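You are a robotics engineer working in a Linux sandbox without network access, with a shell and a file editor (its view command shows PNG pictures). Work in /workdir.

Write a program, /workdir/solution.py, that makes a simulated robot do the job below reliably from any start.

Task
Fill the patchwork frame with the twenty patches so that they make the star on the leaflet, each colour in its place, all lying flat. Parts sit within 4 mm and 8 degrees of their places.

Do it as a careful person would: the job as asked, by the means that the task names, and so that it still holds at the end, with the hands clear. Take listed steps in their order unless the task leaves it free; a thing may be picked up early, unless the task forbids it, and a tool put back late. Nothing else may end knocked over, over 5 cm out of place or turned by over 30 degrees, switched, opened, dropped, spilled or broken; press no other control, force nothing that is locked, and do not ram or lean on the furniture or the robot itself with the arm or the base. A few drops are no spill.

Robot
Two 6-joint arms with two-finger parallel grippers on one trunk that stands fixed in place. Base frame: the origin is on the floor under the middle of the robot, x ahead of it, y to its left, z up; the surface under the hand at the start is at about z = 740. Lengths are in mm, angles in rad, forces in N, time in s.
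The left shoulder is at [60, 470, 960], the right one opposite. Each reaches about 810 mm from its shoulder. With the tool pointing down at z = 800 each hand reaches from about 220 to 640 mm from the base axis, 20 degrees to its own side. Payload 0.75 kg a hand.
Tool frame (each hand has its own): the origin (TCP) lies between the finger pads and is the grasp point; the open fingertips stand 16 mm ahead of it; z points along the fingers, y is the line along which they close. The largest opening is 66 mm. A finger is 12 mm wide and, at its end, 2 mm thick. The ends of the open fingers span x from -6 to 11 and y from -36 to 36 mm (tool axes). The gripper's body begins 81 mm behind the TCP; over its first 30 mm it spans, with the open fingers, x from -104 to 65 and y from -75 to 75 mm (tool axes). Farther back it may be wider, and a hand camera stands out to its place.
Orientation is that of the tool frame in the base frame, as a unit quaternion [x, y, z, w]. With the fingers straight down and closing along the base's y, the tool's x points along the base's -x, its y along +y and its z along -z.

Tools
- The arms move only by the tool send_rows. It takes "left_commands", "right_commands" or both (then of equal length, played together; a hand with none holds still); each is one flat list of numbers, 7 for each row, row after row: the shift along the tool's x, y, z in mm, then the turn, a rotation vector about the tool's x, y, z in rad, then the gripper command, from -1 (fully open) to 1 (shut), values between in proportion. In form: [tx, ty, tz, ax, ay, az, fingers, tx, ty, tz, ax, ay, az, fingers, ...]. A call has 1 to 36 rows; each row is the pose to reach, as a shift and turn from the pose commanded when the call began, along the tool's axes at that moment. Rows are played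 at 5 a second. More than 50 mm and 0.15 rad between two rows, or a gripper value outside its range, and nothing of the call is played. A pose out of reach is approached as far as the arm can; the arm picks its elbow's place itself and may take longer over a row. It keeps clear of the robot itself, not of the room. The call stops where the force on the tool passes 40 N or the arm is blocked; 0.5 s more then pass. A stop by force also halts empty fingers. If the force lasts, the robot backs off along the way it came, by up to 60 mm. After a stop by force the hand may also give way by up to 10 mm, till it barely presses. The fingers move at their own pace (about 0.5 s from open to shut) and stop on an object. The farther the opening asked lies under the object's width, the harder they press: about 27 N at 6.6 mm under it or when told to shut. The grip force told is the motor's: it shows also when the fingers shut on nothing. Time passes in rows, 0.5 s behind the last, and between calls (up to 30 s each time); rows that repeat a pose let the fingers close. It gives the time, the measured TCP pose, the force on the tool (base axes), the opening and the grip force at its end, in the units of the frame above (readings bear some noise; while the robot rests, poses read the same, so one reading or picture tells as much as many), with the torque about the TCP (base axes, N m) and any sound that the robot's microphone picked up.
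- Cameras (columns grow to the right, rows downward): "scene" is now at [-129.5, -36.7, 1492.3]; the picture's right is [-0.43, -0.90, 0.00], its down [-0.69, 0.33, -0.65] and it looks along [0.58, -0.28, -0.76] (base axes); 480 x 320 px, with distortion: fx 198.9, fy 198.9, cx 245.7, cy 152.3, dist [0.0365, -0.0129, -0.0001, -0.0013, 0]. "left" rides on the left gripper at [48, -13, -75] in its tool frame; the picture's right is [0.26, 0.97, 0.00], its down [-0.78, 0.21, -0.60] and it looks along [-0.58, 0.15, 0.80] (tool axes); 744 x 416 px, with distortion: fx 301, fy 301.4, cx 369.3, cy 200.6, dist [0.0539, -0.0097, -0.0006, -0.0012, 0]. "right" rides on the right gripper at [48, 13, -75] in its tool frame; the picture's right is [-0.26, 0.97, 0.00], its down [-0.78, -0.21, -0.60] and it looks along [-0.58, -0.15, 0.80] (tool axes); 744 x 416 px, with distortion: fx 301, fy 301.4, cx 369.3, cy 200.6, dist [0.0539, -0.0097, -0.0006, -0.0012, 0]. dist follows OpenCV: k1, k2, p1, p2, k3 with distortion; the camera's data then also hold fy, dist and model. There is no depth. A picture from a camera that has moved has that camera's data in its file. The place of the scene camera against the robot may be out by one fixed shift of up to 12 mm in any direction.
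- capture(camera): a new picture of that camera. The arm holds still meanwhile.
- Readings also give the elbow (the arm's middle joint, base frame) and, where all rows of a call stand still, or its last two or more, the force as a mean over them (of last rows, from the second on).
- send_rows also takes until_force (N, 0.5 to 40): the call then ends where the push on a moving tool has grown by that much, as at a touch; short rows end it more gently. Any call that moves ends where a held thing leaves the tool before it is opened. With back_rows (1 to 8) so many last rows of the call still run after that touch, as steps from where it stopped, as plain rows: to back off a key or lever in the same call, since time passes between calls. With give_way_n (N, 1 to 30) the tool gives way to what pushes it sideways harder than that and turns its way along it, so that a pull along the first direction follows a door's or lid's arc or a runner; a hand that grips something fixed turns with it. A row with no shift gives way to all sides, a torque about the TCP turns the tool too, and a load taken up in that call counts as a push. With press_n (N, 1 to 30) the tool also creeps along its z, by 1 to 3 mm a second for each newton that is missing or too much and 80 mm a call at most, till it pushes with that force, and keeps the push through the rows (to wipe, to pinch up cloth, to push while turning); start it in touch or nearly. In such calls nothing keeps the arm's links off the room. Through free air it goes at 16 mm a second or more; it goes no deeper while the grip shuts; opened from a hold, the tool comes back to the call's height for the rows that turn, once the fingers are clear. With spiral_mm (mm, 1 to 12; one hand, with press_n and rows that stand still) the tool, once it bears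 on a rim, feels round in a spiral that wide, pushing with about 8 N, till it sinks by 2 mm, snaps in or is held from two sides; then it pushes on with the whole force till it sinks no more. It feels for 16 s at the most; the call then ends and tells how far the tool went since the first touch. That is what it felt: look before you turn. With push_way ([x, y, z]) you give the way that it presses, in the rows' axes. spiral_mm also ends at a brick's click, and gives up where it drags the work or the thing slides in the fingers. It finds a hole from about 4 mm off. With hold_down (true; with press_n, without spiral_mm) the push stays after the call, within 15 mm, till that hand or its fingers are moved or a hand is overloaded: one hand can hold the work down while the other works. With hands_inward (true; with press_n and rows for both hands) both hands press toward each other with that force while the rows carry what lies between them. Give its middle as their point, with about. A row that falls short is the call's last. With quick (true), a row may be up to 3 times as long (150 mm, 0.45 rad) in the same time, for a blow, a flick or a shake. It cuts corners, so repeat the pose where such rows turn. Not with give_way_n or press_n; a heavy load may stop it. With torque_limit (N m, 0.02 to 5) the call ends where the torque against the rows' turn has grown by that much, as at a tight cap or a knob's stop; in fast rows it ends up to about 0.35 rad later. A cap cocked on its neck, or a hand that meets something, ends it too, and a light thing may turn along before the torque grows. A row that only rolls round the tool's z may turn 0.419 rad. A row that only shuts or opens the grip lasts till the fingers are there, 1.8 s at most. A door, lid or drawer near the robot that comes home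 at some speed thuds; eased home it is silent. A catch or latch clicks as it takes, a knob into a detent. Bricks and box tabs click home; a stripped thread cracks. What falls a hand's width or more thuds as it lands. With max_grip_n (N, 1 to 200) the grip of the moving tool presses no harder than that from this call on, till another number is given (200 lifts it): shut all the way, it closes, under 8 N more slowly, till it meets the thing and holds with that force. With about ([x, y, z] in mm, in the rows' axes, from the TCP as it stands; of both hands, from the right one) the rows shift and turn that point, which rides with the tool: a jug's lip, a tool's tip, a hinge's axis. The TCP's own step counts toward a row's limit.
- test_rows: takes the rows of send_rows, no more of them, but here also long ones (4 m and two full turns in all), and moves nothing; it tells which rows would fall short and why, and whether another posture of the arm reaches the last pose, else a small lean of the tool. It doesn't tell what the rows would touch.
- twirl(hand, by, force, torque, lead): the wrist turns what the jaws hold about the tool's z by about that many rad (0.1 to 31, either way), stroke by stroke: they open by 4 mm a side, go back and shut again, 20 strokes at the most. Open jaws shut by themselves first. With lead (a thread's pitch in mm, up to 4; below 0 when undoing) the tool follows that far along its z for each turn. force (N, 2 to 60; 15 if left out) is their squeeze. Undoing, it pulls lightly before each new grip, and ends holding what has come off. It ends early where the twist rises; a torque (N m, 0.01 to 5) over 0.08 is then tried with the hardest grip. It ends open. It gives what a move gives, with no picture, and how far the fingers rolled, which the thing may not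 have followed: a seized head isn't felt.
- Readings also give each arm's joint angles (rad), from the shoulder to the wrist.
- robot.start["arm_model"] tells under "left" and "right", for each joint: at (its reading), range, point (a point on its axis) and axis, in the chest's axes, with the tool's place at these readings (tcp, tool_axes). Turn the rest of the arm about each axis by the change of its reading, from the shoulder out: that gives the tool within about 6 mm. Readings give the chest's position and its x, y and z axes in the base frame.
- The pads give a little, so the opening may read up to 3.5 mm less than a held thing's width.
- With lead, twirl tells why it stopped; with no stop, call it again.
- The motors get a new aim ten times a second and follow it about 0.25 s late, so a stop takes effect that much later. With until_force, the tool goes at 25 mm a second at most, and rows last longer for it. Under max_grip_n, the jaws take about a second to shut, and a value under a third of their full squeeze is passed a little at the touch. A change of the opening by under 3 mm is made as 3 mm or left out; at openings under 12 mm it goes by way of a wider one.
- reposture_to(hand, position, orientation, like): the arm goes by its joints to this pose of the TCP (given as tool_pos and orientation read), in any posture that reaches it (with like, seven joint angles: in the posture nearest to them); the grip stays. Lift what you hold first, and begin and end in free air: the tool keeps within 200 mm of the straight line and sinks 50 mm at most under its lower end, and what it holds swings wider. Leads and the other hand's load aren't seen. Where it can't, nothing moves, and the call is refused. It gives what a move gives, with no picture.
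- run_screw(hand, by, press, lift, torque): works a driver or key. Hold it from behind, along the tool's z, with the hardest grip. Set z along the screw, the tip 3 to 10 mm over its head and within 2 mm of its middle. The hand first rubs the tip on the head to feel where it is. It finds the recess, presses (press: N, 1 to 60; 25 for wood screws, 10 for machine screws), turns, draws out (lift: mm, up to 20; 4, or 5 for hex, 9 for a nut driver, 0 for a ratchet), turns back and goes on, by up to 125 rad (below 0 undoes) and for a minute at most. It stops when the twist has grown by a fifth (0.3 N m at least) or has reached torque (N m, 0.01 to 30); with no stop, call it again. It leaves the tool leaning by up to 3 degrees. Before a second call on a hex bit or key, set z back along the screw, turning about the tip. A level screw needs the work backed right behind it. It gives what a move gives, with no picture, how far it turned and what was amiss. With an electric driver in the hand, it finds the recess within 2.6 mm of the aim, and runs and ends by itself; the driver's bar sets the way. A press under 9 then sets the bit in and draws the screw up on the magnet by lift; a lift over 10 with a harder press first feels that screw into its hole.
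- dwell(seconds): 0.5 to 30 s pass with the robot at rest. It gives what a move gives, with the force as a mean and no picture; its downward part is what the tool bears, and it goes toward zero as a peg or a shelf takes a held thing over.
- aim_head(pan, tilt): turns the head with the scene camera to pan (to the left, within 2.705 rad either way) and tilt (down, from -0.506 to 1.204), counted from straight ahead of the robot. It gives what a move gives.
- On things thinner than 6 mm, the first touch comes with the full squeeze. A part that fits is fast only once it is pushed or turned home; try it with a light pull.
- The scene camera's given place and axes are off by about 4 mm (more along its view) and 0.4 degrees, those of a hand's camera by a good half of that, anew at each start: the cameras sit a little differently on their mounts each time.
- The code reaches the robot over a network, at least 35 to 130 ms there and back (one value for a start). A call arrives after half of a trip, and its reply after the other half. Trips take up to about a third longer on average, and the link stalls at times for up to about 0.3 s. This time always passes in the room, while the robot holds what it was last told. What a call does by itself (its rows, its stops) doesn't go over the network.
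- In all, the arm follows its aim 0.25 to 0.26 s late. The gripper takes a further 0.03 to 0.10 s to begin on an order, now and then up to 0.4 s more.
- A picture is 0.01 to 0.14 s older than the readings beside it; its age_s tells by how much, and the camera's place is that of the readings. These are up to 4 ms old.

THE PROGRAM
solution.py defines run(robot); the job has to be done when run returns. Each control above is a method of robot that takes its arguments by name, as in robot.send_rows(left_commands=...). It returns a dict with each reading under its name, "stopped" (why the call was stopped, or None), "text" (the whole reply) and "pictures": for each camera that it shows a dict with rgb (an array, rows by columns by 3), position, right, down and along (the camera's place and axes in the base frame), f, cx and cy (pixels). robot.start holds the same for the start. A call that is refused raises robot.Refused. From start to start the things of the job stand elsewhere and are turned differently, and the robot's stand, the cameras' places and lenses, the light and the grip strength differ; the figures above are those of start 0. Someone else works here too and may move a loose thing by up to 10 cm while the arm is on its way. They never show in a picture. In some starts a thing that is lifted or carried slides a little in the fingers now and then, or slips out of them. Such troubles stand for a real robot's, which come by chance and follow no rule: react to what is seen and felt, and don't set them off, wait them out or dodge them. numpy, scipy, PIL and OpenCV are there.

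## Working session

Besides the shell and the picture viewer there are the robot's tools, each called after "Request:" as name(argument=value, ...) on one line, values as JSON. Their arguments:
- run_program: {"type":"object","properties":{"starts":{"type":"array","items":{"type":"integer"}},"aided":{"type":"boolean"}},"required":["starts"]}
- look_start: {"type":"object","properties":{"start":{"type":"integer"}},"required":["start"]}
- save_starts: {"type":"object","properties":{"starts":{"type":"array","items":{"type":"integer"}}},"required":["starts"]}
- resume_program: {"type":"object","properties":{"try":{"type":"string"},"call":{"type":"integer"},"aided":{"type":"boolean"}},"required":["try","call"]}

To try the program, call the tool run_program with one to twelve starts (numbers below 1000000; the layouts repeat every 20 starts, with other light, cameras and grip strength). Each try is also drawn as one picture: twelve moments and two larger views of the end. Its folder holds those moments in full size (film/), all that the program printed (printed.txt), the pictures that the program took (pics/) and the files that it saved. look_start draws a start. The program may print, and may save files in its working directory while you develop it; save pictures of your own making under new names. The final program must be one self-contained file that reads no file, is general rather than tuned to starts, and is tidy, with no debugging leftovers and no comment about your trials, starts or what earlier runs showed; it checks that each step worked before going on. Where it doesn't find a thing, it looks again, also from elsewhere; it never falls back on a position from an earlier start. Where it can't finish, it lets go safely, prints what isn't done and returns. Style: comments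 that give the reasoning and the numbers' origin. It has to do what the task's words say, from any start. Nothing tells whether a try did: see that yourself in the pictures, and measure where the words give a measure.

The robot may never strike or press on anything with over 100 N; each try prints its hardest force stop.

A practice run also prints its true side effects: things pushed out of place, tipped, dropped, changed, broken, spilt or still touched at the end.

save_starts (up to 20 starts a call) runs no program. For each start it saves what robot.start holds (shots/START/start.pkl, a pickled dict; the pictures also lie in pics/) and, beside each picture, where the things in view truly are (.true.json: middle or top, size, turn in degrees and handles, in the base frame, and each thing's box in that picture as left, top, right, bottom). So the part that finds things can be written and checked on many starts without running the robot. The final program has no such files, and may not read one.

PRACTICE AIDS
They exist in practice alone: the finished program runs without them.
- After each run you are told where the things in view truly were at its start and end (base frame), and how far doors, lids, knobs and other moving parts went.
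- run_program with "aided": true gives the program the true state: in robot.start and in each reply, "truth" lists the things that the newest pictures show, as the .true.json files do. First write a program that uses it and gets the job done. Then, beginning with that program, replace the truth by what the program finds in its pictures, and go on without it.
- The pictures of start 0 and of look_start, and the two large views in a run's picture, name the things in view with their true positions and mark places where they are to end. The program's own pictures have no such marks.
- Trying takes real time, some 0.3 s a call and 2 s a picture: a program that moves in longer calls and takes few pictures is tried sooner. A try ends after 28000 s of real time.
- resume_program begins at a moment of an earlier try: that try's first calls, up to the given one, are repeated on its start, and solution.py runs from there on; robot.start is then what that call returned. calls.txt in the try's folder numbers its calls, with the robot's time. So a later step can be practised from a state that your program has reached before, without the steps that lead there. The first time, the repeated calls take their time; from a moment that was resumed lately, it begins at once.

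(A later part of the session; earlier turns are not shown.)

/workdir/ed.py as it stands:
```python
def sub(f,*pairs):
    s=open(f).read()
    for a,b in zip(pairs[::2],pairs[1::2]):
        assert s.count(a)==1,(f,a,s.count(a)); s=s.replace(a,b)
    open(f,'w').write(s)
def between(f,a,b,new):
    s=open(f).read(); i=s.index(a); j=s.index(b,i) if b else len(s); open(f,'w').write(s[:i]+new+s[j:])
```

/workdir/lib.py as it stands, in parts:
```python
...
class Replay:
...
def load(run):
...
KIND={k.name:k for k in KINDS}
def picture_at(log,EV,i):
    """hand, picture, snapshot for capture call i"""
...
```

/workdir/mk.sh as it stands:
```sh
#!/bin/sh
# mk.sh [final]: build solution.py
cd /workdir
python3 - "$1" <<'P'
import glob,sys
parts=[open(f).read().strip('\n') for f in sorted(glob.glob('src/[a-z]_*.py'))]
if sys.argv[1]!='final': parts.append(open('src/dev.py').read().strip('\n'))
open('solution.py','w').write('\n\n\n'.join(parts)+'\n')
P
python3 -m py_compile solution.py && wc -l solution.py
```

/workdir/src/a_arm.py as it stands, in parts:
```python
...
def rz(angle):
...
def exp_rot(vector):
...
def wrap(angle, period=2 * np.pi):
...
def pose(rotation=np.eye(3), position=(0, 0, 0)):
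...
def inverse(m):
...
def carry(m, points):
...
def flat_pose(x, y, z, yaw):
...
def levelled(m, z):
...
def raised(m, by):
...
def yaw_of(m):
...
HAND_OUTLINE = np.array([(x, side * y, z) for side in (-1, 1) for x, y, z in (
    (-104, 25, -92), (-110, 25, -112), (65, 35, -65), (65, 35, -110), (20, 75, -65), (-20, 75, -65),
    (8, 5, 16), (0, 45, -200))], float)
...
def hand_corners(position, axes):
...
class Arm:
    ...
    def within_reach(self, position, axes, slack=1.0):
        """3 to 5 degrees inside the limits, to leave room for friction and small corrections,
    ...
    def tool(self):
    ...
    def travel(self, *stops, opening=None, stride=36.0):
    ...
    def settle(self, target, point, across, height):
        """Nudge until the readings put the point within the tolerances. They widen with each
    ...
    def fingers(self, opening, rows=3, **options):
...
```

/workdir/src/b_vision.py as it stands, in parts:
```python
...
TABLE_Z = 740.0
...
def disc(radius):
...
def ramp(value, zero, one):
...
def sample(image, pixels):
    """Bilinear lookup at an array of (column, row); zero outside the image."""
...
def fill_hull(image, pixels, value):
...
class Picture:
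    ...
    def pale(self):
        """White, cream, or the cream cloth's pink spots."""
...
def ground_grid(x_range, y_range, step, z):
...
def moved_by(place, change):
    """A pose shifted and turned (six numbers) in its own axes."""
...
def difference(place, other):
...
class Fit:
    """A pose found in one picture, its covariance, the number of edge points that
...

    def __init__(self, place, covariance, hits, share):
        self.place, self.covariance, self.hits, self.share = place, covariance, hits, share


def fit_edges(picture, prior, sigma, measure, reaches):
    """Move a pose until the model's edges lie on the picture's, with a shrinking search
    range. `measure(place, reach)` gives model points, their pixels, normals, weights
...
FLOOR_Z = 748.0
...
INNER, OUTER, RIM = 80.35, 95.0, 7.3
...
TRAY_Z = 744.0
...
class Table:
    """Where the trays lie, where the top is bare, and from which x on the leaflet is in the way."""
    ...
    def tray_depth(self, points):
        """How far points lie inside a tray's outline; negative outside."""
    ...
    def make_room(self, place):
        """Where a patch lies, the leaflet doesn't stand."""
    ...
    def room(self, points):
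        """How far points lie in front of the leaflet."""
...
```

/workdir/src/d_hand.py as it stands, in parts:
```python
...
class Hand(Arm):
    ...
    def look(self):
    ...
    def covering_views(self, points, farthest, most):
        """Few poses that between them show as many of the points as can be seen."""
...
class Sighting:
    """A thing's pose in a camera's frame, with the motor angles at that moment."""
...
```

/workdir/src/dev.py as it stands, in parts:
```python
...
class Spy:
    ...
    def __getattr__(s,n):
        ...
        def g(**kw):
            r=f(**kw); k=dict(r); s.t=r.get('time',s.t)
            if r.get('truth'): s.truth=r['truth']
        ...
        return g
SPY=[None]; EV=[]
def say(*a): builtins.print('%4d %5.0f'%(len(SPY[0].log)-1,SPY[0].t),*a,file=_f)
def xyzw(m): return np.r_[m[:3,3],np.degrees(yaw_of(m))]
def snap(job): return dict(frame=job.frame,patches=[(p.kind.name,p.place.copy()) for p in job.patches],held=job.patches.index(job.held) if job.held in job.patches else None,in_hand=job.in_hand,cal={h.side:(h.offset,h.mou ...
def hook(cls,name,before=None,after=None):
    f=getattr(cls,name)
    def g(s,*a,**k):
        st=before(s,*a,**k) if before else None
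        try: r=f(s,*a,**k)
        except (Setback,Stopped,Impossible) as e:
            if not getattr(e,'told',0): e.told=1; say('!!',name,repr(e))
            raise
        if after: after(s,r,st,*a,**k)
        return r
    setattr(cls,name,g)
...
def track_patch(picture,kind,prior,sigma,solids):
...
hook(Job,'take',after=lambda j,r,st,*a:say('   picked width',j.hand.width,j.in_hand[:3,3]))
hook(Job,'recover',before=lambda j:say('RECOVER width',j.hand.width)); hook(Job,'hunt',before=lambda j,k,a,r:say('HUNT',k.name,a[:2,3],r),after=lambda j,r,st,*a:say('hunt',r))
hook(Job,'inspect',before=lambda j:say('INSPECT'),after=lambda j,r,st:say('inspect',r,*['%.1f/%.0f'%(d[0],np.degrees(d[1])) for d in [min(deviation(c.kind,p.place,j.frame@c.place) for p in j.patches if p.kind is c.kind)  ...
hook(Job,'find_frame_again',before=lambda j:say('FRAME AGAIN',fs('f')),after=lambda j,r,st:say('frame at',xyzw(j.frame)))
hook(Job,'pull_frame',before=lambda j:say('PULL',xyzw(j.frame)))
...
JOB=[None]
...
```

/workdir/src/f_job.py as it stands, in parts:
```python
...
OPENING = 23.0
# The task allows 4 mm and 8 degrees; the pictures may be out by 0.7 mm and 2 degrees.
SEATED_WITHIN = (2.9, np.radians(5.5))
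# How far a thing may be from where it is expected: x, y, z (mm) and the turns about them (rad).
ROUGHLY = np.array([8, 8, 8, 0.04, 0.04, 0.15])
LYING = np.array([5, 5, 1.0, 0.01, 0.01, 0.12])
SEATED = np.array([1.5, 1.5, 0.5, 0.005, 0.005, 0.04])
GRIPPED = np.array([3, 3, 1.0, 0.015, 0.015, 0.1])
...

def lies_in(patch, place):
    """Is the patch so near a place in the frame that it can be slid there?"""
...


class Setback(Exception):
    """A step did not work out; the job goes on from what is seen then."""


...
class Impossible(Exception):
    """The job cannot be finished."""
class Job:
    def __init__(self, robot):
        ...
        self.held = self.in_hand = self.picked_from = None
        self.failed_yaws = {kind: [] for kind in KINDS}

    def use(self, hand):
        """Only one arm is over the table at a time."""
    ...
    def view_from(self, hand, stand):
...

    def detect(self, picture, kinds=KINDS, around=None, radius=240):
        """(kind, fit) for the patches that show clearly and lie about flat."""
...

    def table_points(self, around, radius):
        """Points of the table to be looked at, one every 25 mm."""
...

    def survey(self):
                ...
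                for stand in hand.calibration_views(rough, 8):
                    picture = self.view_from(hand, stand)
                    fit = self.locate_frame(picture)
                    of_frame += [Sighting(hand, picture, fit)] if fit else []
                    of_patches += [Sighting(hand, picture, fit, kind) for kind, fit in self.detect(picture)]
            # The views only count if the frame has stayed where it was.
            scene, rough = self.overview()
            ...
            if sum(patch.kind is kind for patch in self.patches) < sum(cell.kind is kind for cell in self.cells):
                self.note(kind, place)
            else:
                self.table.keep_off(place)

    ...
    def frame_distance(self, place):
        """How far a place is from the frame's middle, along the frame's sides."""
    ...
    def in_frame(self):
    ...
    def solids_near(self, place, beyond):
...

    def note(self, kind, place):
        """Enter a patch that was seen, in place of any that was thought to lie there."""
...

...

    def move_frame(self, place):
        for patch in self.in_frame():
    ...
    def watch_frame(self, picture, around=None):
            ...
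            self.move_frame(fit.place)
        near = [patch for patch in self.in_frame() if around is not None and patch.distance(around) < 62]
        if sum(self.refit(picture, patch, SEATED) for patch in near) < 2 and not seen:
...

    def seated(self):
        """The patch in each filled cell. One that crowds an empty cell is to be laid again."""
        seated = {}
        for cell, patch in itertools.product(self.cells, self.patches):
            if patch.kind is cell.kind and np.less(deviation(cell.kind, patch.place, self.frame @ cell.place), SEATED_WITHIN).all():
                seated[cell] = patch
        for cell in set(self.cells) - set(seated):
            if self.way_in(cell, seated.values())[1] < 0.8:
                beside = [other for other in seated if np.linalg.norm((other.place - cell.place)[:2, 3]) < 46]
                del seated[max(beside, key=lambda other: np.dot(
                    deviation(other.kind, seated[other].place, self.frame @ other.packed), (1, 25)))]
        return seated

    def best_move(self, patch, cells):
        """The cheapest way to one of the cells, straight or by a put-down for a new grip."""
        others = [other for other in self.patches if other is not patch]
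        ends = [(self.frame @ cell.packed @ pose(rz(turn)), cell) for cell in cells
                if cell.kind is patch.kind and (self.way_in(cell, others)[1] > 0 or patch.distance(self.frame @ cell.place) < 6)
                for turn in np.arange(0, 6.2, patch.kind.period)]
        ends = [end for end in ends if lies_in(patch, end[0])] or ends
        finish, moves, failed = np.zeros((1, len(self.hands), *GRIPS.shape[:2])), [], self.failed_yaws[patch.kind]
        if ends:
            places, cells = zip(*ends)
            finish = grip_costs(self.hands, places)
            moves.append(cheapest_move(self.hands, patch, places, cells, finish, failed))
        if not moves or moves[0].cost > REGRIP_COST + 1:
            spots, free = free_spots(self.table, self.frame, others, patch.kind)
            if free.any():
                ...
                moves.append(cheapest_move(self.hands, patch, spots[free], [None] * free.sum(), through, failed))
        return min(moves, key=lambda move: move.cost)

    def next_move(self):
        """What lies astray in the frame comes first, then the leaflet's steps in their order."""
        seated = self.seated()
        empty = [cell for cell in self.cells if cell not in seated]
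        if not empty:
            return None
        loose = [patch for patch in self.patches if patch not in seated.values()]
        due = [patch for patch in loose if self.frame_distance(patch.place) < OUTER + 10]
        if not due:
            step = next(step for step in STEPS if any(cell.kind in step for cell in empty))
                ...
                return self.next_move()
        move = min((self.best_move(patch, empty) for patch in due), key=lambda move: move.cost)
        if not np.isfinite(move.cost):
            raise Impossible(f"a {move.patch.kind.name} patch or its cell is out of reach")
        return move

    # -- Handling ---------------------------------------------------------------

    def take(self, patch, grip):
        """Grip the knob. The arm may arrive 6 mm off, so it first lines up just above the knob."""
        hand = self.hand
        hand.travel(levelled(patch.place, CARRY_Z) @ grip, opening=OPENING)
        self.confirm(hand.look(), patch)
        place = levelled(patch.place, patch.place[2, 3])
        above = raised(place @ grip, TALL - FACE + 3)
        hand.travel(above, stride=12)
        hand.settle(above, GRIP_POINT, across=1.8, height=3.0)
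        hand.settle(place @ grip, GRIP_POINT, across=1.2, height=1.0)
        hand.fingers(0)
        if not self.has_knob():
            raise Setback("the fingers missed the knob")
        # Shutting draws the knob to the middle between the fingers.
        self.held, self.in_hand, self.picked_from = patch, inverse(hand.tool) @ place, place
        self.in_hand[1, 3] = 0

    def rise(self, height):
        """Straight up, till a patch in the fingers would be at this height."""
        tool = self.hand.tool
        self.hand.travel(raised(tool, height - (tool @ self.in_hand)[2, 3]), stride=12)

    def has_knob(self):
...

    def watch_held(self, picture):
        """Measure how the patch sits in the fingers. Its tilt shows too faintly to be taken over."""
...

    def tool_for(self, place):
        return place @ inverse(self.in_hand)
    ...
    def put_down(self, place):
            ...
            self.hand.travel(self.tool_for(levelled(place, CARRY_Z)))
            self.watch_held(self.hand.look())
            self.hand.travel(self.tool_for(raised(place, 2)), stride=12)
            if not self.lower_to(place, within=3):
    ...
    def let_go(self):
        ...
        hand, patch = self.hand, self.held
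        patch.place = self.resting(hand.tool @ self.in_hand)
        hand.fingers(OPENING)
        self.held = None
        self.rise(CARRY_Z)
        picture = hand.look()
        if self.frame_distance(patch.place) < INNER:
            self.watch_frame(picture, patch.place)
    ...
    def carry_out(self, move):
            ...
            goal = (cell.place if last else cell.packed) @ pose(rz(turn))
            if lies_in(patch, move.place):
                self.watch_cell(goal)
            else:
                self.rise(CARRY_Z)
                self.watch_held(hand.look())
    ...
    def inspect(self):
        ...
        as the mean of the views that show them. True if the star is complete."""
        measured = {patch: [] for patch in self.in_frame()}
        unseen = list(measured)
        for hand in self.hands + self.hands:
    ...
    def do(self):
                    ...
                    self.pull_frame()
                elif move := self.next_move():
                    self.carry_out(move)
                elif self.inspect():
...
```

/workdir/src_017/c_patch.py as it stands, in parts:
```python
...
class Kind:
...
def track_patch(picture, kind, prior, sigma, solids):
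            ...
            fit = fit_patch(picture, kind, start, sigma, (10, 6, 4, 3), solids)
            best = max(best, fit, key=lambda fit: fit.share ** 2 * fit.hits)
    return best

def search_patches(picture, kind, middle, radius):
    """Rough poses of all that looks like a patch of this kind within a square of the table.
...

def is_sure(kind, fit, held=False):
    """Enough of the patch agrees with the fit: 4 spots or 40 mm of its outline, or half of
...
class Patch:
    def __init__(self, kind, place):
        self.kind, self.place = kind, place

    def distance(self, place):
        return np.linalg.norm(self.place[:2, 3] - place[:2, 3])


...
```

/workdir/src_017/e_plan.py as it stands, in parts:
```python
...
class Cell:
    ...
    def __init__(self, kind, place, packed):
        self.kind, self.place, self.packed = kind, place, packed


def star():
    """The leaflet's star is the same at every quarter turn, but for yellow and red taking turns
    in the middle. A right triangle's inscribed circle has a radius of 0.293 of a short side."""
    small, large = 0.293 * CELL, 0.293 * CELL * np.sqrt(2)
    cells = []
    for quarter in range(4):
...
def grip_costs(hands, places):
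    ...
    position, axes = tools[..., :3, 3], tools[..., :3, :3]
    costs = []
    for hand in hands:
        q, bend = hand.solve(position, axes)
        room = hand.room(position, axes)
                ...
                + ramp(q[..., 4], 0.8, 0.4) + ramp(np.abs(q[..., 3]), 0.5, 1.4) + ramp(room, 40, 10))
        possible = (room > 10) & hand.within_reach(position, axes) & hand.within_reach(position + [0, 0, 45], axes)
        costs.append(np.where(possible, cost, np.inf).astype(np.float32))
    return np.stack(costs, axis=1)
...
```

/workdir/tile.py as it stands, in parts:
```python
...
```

```bash
cd /workdir; cp -r src src_018
python3 - <<'E'
from ed import *
f='/workdir/src/c_patch.py'
between(f,'def search_patches(','def is_sure(','''def search_patches(picture, kind, middle, radius, known=(), flat=True):
    """Rough poses for all that looks like a patch of this kind within a square of the table, but
    for those at the known places. Wherever its colour gathers, its expected look is tried at every
    turn, in a view from above; where it need not lie flat, also tilted by 15 and 30 degrees all round."""
    step, half = 1.25, 48.0
    level = TRAY_Z if flat else FLOOR_Z + FACE
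    tilts = [pose(exp_rot(rz(way) @ [tilt, 0, 0])) for tilt in ([] if flat else np.radians([15, 30]))
             for way in np.arange(8) * np.pi / 4] + [np.eye(4)]
    top, eye = level + THICK, picture.place[:3, 3]
    grid = ground_grid(*middle[:, None] + np.array([-1, 1]) * (radius + 80), step, top)

    def drawn(corners, origin, size):
        shadow = eye + (corners - eye) * (top - eye[2]) / (corners[:, 2:] - eye[2])
        image = np.zeros(size, np.float32)
        fill_hull(image, (shadow - origin)[:, 1::-1] / step, 1)
        return image

    pixels = picture.pixels(grid)
    clear = sample(picture.clear, pixels)
    for place in known:
        clear *= 1 - drawn(carry(place, kind.body.corners), grid[0, 0], clear.shape)
    if kind.tint is None:
        spotty = spottiness(sample(picture.redness, pixels), 1 / step)
        like = ramp(spotty, 0.008, 0.04) * cv2.erode(sample(picture.pale(), pixels) * clear, disc(1))
        support = like
    else:
        like = cv2.morphologyEx(sample(kind.likeness(picture), pixels) * clear, cv2.MORPH_CLOSE, disc(2))
        support = like - 0.25 * clear
    gathered = cv2.GaussianBlur(like, (0, 0), (11 if kind.tint is None else 8) / step)
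    seeds = ((gathered == cv2.dilate(gathered, disc(8))) & (gathered > (0.015 if kind.tint is None else 0.2))
             & (np.abs(grid[..., :2] - middle).max(axis=-1) < radius)
             & (np.linalg.norm(grid - eye, axis=-1) < min(330, (eye[2] - top) / 0.55)))
    size, span = (int(2 * half / step),) * 2, int((half + 24) / step)
    for i, j in np.argwhere(seeds):
        window, origin, guesses = np.s_[i - span:i + span, j - span:j + span], grid[i, j] - half, []
        for yaw, tilt in itertools.product(np.arange(0, kind.period, np.radians(5 if kind.tint is None else 10)), tilts):
            place = flat_pose(*grid[i, j, :2], level, yaw) @ tilt
            body, knob = (drawn(carry(place, solid.corners), origin, size) for solid in (kind.body, KNOB))
            if kind.tint is None:
                spots = sum(drawn(spot + KNOB.corners * [0.25, 0.25, 0], origin, size) for spot in carry(place, SPOTS))
                wanted, unwanted = spots * (1 - knob), body * (1 - spots) * (1 - knob)
            else:
                wanted, unwanted = body * (1 - knob), np.maximum(cv2.dilate(body, disc(4)) - body, knob)
            score = cv2.matchTemplate(support[window], wanted / wanted.sum(), cv2.TM_CCORR)
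            score -= cv2.matchTemplate(like[window], unwanted / unwanted.sum(), cv2.TM_CCORR)
            at = np.unravel_index(score.argmax(), score.shape)
            # Patches score 0.3 to 0.7, cloth and the leaflet's print mostly under 0.2.
            if score[at] > 0.2:
                guesses.append((score[at], flat_pose(*grid[window][at][:2] + half, level, yaw) @ tilt))
        if guesses:
            yield [place for _, place in sorted(guesses, key=lambda guess: -guess[0])[:1 if flat else 10]]


''')
sub(f,'''    def __init__(self, kind, place):
        self.kind, self.place = kind, place

    def distance(self, place):
        return np.linalg.norm(self.place[:2, 3] - place[:2, 3])
''','''    """A patch isn't `flat` where it has fallen on another, on the rim or on a tray's edge."""

    def __init__(self, kind, place, flat=True):
        self.kind, self.place, self.flat = kind, place, flat

    def distance(self, place):
        return np.linalg.norm(self.place[:2, 3] - place[:2, 3])

    def clashes(self, other):
        """Flat patches lie 23 mm or more apart, one on top of another 12 mm or more."""
        apart = np.linalg.norm((self.place - other.place)[:3, 3])
        return apart < (15 if self.flat and other.flat else 8)
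''','best = max(best, fit, key=lambda fit: fit.share ** 2 * fit.hits)','best = max(best, fit, key=Fit.merit)')
f='/workdir/src/b_vision.py'
sub(f,'''place, covariance, hits, share

''','''place, covariance, hits, share

    def merit(self):
        return self.share ** 2 * self.hits

''')
f='/workdir/src/e_plan.py'
sub(f,'''        self.kind, self.place, self.packed = kind, place, packed
''','''        self.kind, self.place, self.packed = kind, place, packed
        self.touch_ups = 0

    def tolerance(self):
        """The task allows 4 mm and 8 degrees; the pictures may be out by 0.7 mm and 1.5 degrees.
        The aim is closer than that, and eases when touching up doesn't get there."""
        return np.array([2.5, np.radians(5)]) * min(1 + 0.1 * self.touch_ups, 1.3)
''',
'''    costs = []
    for hand in hands:
''','''    # All of the hand but its fingers stays 8 mm over the knobs in the frame.
    clear = hand_corners(position, axes)[..., HAND_OUTLINE[:, 2] < 0, 2].min(axis=-1) > TABLE_Z + TALL + 8
    costs = []
    for hand in hands:
''',
'''        possible = (room > 10) & hand.within_reach(position, axes) & hand.within_reach(position + [0, 0, 45], axes)
''','''        possible = hand.within_reach(position, axes) & hand.within_reach(position + [0, 0, 45], axes)
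        possible &= clear & (room > 10)
''')
E
export OMP_NUM_THREADS=1; python3 - <<'E'
from lib import *
t=flat_pose(0,0,740,0)@GRIPS[:,0]
print(hand_corners(t[...,:3,3],t[...,:3,:3])[...,HAND_OUTLINE[:,2]<0,2].min(-1))
E
```

```text
[816.85 825.71 834.5  831.27 827.2  820.25 808.46 796.24 783.7 ]
```

```bash
cd /workdir; python3 - <<'E'
from ed import *
sub('/workdir/src/e_plan.py','> TABLE_Z + TALL + 8','> FLOOR_Z + TALL + 8')
f='/workdir/src/f_job.py'
sub(f,'''# The task allows 4 mm and 8 degrees; the pictures may be out by 0.7 mm and 2 degrees.
SEATED_WITHIN = (2.9, np.radians(5.5))
''','',
'''LYING = np.array''','''ASKEW = np.array([6, 6, 8, 0.15, 0.15, 0.15])
LYING = np.array''',
'''        self.failed_yaws = {kind: [] for kind in KINDS}
''','''        self.failed_yaws = {kind: [] for kind in KINDS}
        self.touch_ups = 0
''')
between(f,'def lies_in(','class Setback','''def lies_in(patch, place, period=2 * np.pi):
    """Is the patch so near a place in the frame that it can be slid there?"""
    return patch.flat and patch.distance(place) < 7 and abs(wrap(yaw_of(patch.place) - yaw_of(place), period)) < 0.25


''')
between(f,'    def detect(','    def table_points','''    def detect(self, picture, kind, around=None, radius=240, flat=True):
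        """Fits for the patches of a kind that show clearly and aren't known yet."""
        middle, found = (picture.place if around is None else around)[:2, 3], []
        known = [patch.place for patch in self.patches if patch.kind is kind]
        for guesses in search_patches(picture, kind, middle, radius, known, flat):
            fit = max((fit_patch(picture, kind, guess, ROUGHLY if flat else ASKEW, (8, 5, 3) if flat else (12, 8, 5, 4, 3),
                                 self.solids_near(guess, beyond=15)) for guess in guesses), key=Fit.merit)
            new = not any(patch.kind is kind and patch.clashes(Patch(kind, fit.place, flat)) for patch in self.patches)
            if new and is_sure(kind, fit) and self.table.room(fit.place[:3, 3]) > -40:
                found.append(fit)
        return sorted(found, key=Fit.merit, reverse=True)

    def sightings(self, hand, picture):
        return [Sighting(hand, picture, fit, kind) for kind in KINDS for fit in self.detect(picture, kind)]

''')
sub(f,'''                    of_patches += [Sighting(hand, picture, fit, kind) for kind, fit in self.detect(picture)]
''','''                    of_patches += self.sightings(hand, picture)
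''','''                picture = self.view_from(hand, stand)
                of_patches += [Sighting(hand, picture, fit, kind) for kind, fit in self.detect(picture)]
''','''                of_patches += self.sightings(hand, self.view_from(hand, stand))
''','self.note(kind, place)\n            else','self.note(Patch(kind, self.resting(place)))\n            else')
between(f,'    def note(','    def move_frame','''    def note(self, patch):
        """Enter a patch that was seen, in place of any that was thought to lie there."""
        self.patches = [other for other in self.patches if not other.clashes(patch)] + [patch]
        self.table.make_room(patch.place)

    def refit(self, picture, patch, sigma):
        resting = patch.flat and patch is not self.held
        prior = self.resting(patch.place) if resting else patch.place
        solids = [entry for entry in self.solids_near(prior, beyond=-1) if entry[1] is not patch.place]
        fit = track_patch(picture, patch.kind, prior, sigma, solids)
        sure = is_sure(patch.kind, fit, patch is self.held)
        if sure:
            patch.place = fit.place
        return sure

    def confirm(self, picture, patch):
        """Measure a patch that lies under the hand. If it doesn't lie as expected, look for it."""
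        if self.refit(picture, patch, LYING if patch.flat else ASKEW):
            return
        self.patches.remove(patch)
        for flat in (True, False):
            for fit in self.detect(picture, patch.kind, patch.place, 30, flat):
                found = Patch(patch.kind, fit.place, flat)
                if self.refit(picture, found, LYING if flat else ASKEW):
                    self.note(found)
                    raise Setback(f"a {patch.kind.name} patch has shifted")
        self.hunt_near(patch)
        raise Setback(f"a {patch.kind.name} patch is not where it was")

    def lose(self, patch):
        self.patches.remove(patch)
        self.hunt_near(patch)

    def hunt_near(self, patch):
        """Someone may have moved it by 100 mm, or it has fallen within that distance."""
        self.hunt(patch.kind, patch.place, (50, 140))

    def hunt(self, kind, around, radii):
        """Look for a patch that is missing, in widening circles, till one turns up. If none lies
        flat, go through the pictures again for one that lies askew."""
        pictures = []
        for radius in radii:
            points = self.table_points(around, radius)
            for hand in sorted(self.hands, key=lambda hand: np.linalg.norm(hand.shoulder - around[:3, 3])):
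                for stand in hand.covering_views(points, 230 + radius / 3, 2 + radius // 40):
                    pictures.append(self.view_from(hand, stand))
                    if fits := self.detect(pictures[-1], kind):
                        self.note(Patch(kind, self.resting(fits[0].place)))
                        return True
        fits = [fit for picture in pictures for fit in self.detect(picture, kind, flat=False)]
        if fits:
            self.note(Patch(kind, max(fits, key=Fit.merit).place, flat=False))
        return bool(fits)

''')
between(f,'    def seated(','    def best_move','''    def seated(self):
        """The patch in each filled cell. One that crowds an empty cell is to be laid again."""
        seated, empty = {}, list(self.cells)
        for cell, patch in itertools.product(self.cells, self.patches):
            if patch.kind is cell.kind and cell in empty and lies_in(patch, self.frame @ cell.place, cell.kind.period):
                empty.remove(cell)
                if (deviation(cell.kind, patch.place, self.frame @ cell.place) < cell.tolerance()).all():
                    seated[cell] = patch

        def crowding(cell):
            return np.dot(deviation(cell.kind, seated[cell].place, self.frame @ cell.packed), (1, 25)) - cell.touch_ups / 2

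        for cell in empty:
            beside = [other for other in seated if np.linalg.norm((other.place - cell.place)[:2, 3]) < 46]
            # 0.8 mm of play is as much as the arm needs; less will do where touching up brings no more.
            wanted = 0.8 / (1 + sum(other.touch_ups for other in beside) / 3)
            if beside and self.way_in(cell, seated.values())[1] < wanted:
                del seated[max(beside, key=crowding)]
        return seated

''')
sub(f,'''        if ends:
            places, cells = zip(*ends)
            finish = grip_costs(self.hands, places)
            moves.append(''','''        if ends:
            places, cells = zip(*ends)
            finish = grip_costs(self.hands, places)
        # One that lies askew is first laid flat somewhere, to be gripped more exactly.
        if ends and patch.flat:
            moves.append(''',
'''        return min(moves, key=lambda move: move.cost)

    def next_move(self):
        """What lies astray in the frame comes first, then the leaflet's steps in their order."""
        seated = self.seated()
        empty = [cell for cell in self.cells if cell not in seated]
        if not empty:
            return None
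        loose = [patch for patch in self.patches if patch not in seated.values()]
        due = [patch for patch in loose if self.frame_distance(patch.place) < OUTER + 10]
''','''        return min(moves, key=lambda move: move.cost, default=None)

    def next_move(self):
        """What lies askew or astray in the frame comes first, then the leaflet's steps in their order."""
        seated = self.seated()
        empty = [cell for cell in self.cells if cell not in seated]
        if not empty:
            return None
        loose = [patch for patch in self.patches if patch not in seated.values()]
        due = ([patch for patch in loose if not patch.flat]
               or [patch for patch in loose if self.frame_distance(patch.place) < OUTER + 10])
''','''        move = min((self.best_move(patch, empty) for patch in due), key=lambda move: move.cost)
        if not np.isfinite(move.cost):
            raise Impossible(f"a {move.patch.kind.name} patch or its cell is out of reach")
        return move
''','''        moves = [move for patch in due if (move := self.best_move(patch, empty)) and np.isfinite(move.cost)]
        if not moves:
            raise Impossible(f"a {due[0].kind.name} patch or its cell is out of reach")
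        return min(moves, key=lambda move: move.cost)
''')
between(f,'    def take(','    def rise','''    def take(self, patch, grip):
        """Grip the knob. The arm may arrive 6 mm off, so it first lines up just above the knob."""
        hand = self.hand

        def tool_over(height):
            place = levelled(patch.place, patch.place[2, 3]) if patch.flat else patch.place
            return place @ pose(position=(0, 0, height)) @ grip

        hand.travel(tool_over(max(CARRY_Z - patch.place[2, 3], 37)), opening=OPENING)
        self.confirm(hand.look(), patch)
        hand.travel(tool_over(TALL - FACE + 3), stride=12)
        hand.settle(tool_over(TALL - FACE + 3), GRIP_POINT, across=1.8, height=3.0)
        hand.settle(tool_over(0), GRIP_POINT, across=1.2, height=1.0)
        hand.fingers(0)
        if not self.has_knob():
            raise Setback("the fingers missed the knob")
        self.held, self.picked_from = patch, tool_over(0) @ inverse(grip)
        self.in_hand = inverse(hand.tool) @ self.picked_from
        # Shutting draws the knob to the middle between the fingers.
        self.in_hand[1, 3] = 0

''')
between(f,'    def watch_held(','    def tool_for','''    def watch_held(self, picture, closely=True):
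        """Measure how the patch sits in the fingers. Its tilt shows too faintly to be taken over."""
        self.held.place = expected = self.hand.tool @ self.in_hand
        if not self.has_knob():
            raise Setback("the patch has slipped out of the fingers")
        if not self.refit(picture, self.held, GRIPPED) and closely:
            raise Setback("the patch has slid in the fingers")
        self.in_hand = moved_by(self.in_hand, difference(expected, self.held.place) * [1, 1, 1, 0, 0, 1])

''')
sub(f,'''            self.watch_held(self.hand.look())
            self.hand.travel(self.tool_for(raised(place, 2)), stride=12)''','''            self.watch_held(self.hand.look(), closely=False)
            self.hand.travel(self.tool_for(raised(place, 2)), stride=12)''',
'''        patch.place = self.resting(hand.tool @ self.in_hand)
''','''        patch.place, patch.flat = self.resting(hand.tool @ self.in_hand), True
''','''            self.rise(CARRY_Z)
            self.watch_held(hand.look())
            self.put_down(move.place)''','''            # The corner of a tilted patch may hang down by 20 mm.
            self.rise(CARRY_Z if patch.flat else CARRY_Z + 20)
            self.put_down(move.place)''',
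'''            if lies_in(patch, move.place):
''','''            if lies_in(patch, move.place):
                cell.touch_ups += 1
                self.touch_ups += 1
''','''        measured = {patch: [] for patch in self.in_frame()}
''','''        self.touch_ups = 0
        measured = {patch: [] for patch in self.in_frame() if patch.flat}
''','''                elif move := self.next_move():
''','''                # When touch-ups add up, a measurement may be off rather than a patch: look first.
                elif self.touch_ups < 2 and (move := self.next_move()):
''','''if around is not None and patch.distance(around) < 62]''','''if around is not None and patch.flat and patch.distance(around) < 62]''')
E
grep -n "picked_from" src/f_job.py; grep -n "self.detect(" src/f_job.py
```

```text
42:        self.held = self.in_hand = self.picked_from = None
344:        self.held, self.picked_from = patch, tool_over(0) @ inverse(grip)
345:        self.in_hand = inverse(hand.tool) @ self.picked_from
470:                   default=self.picked_from)
105:        return [Sighting(hand, picture, fit, kind) for kind in KINDS for fit in self.detect(picture, kind)]
193:            for fit in self.detect(picture, patch.kind, patch.place, 30, flat):
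218:                    if fits := self.detect(pictures[-1], kind):
221:        fits = [fit for picture in pictures for fit in self.detect(picture, kind, flat=False)]
```

```bash
cd /workdir; python3 - <<'E'
from ed import *
f='/workdir/src/dev.py'
sub(f,'''            r=f(**kw); k=dict(r);''','''            drop=n=='send_rows' and inject(kw)
            r=f(**kw)
            if drop: r['stopped']='test drop'
            k=dict(r);''',
'SPY=[None]; EV=[]','''SPY=[None]; EV=[]
DROP=0.006; RNG=[None]
def inject(kw):
    """test of the recovery: open the fingers at a random moment of a carry"""
    j=JOB[0]
    if not DROP or not j or not j.held or j.hand.opening!=0 or j.hand.side+'_commands' not in kw: return
    if RNG[0] is None: RNG[0]=np.random.default_rng(int(abs(j.frame[0,3])*1e4))
    h=j.hand; rows=np.reshape(kw[h.side+'_commands'],(-1,7))
    for k,row in enumerate(rows[:-2]):
        p=h.tool@pose(exp_rot(row[3:6]),row[:3])@j.in_hand
        w=(p[2,3]>762)*((.5+len(j.in_frame())/6) if j.frame_distance(p)<105 else 1.5 if abs(j.table.tray_depth(p[:3,3]))<12 else .15)
        if RNG[0].random()<DROP*w:
            rows=rows[:k+4].copy(); rows[k+1:,6]=0; kw[h.side+'_commands']=[float(v) for v in rows.ravel()]
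            say('INJECT',j.held.kind.name,p[:3,3],'in frame',carry(inverse(j.frame),p[:3,3])); return True''',
"hook(Job,'find_frame_again'","""def _note(j,r,st,p):
    if EV: say('   note',p.kind.name,'flat' if p.flat else 'ASKEW',xyzw(p.place),'tilt %.0f'%np.degrees(np.arccos(min(1,p.place[2,2]))))
hook(Job,'note',after=_note)
def _odd(j):
    return [(t['name'],t['centre'],t['foot_top_z'],t['tilt']) for t in SPY[0].truth or [] if 'frame' not in t['name'] and (t['tilt']>2 or t['foot_top_z'][0]>750)]
hook(Job,'find_frame_again'""",
"after=lambda j,r,st,*a:say('hunt',r))","after=lambda j,r,st,*a:say('hunt',r,_odd(j)))")
E
./mk.sh; export OMP_NUM_THREADS=1; cat > t51.py <<'E'
from lib import *
log,EV=load('runs/018_start57')
print(log[481][0],log[482][0]); print(log[482][2]['truth'][1])
R=Replay(log[0][2]); j=Job(R); h,p,s=picture_at(log,EV,482)
j.frame=s['frame']; j.patches=[Patch(KIND[n],pl) for n,pl in s['patches']]; j.table=Table.__new__(Table); j.table.__dict__=EV[min(EV)]['table']
for flat in (True,False):
    t=time.time(); fs=j.detect(p,BLUE,flat=flat); print(time.time()-t,[(f.place[:3,3],np.degrees(np.arccos(f.place[2,2])),f.share,f.hits) for f in fs])
c=[q for q in j.patches if q.kind is CREAM][0]; j.patches=[q for q in j.patches if q.kind is not CREAM]
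for flat in (True,False):
    t=time.time(); fs=j.detect(p,CREAM,flat=flat); print(time.time()-t,[(f.place[:3,3],np.degrees(np.arccos(f.place[2,2])),f.share,f.hits) for f in fs])
E
python3 t51.py
```

```text
2056 solution.py
send_rows capture
{'name': 'square patch', 'centre': [450.0, -142.0, 759.0], 'size': [39.0, 39.0, 21.0], 'yaw': -4.0, 'tilt': 0, 'foot_top_z': [748.0, 769.0]}
0.10550355911254883 [(array([544.99, -64.  , 748.79]), np.float64(0.34302848397466296), np.float64(0.9291019581363944), np.int64(50))]
1.1269330978393555 [(array([543.67, -66.43, 751.49]), np.float64(1.1732294996911066), np.float64(0.9162727886563135), np.int64(45))]
0.8049352169036865 [(array([573.37, -92.8 , 747.03]), np.float64(0.4870728691551109), np.float64(0.9999999999999998), np.int64(57)), (array([573.37, -92.8 , 747.03]), np.float64(0.4870728691551109), np.float64(0.9999999999999998), np.int64(57)), (array([ 506.07, -151.97,  747.71]), np.float64(1.05950498776157), np.float64(1.0), np.int64(50)), (array([445.9 , -86.08, 749.77]), np.float64(0.9183526446530591), np.float64(1.0), np.int64(33))]
11.829249858856201 [(array([ 505.4 , -152.43,  748.83]), np.float64(3.6452269187633264), np.float64(0.994047619047619), np.int64(50)), (array([446.1 , -86.59, 750.38]), np.float64(1.3836181418348488), np.float64(1.0), np.int64(33))]
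```

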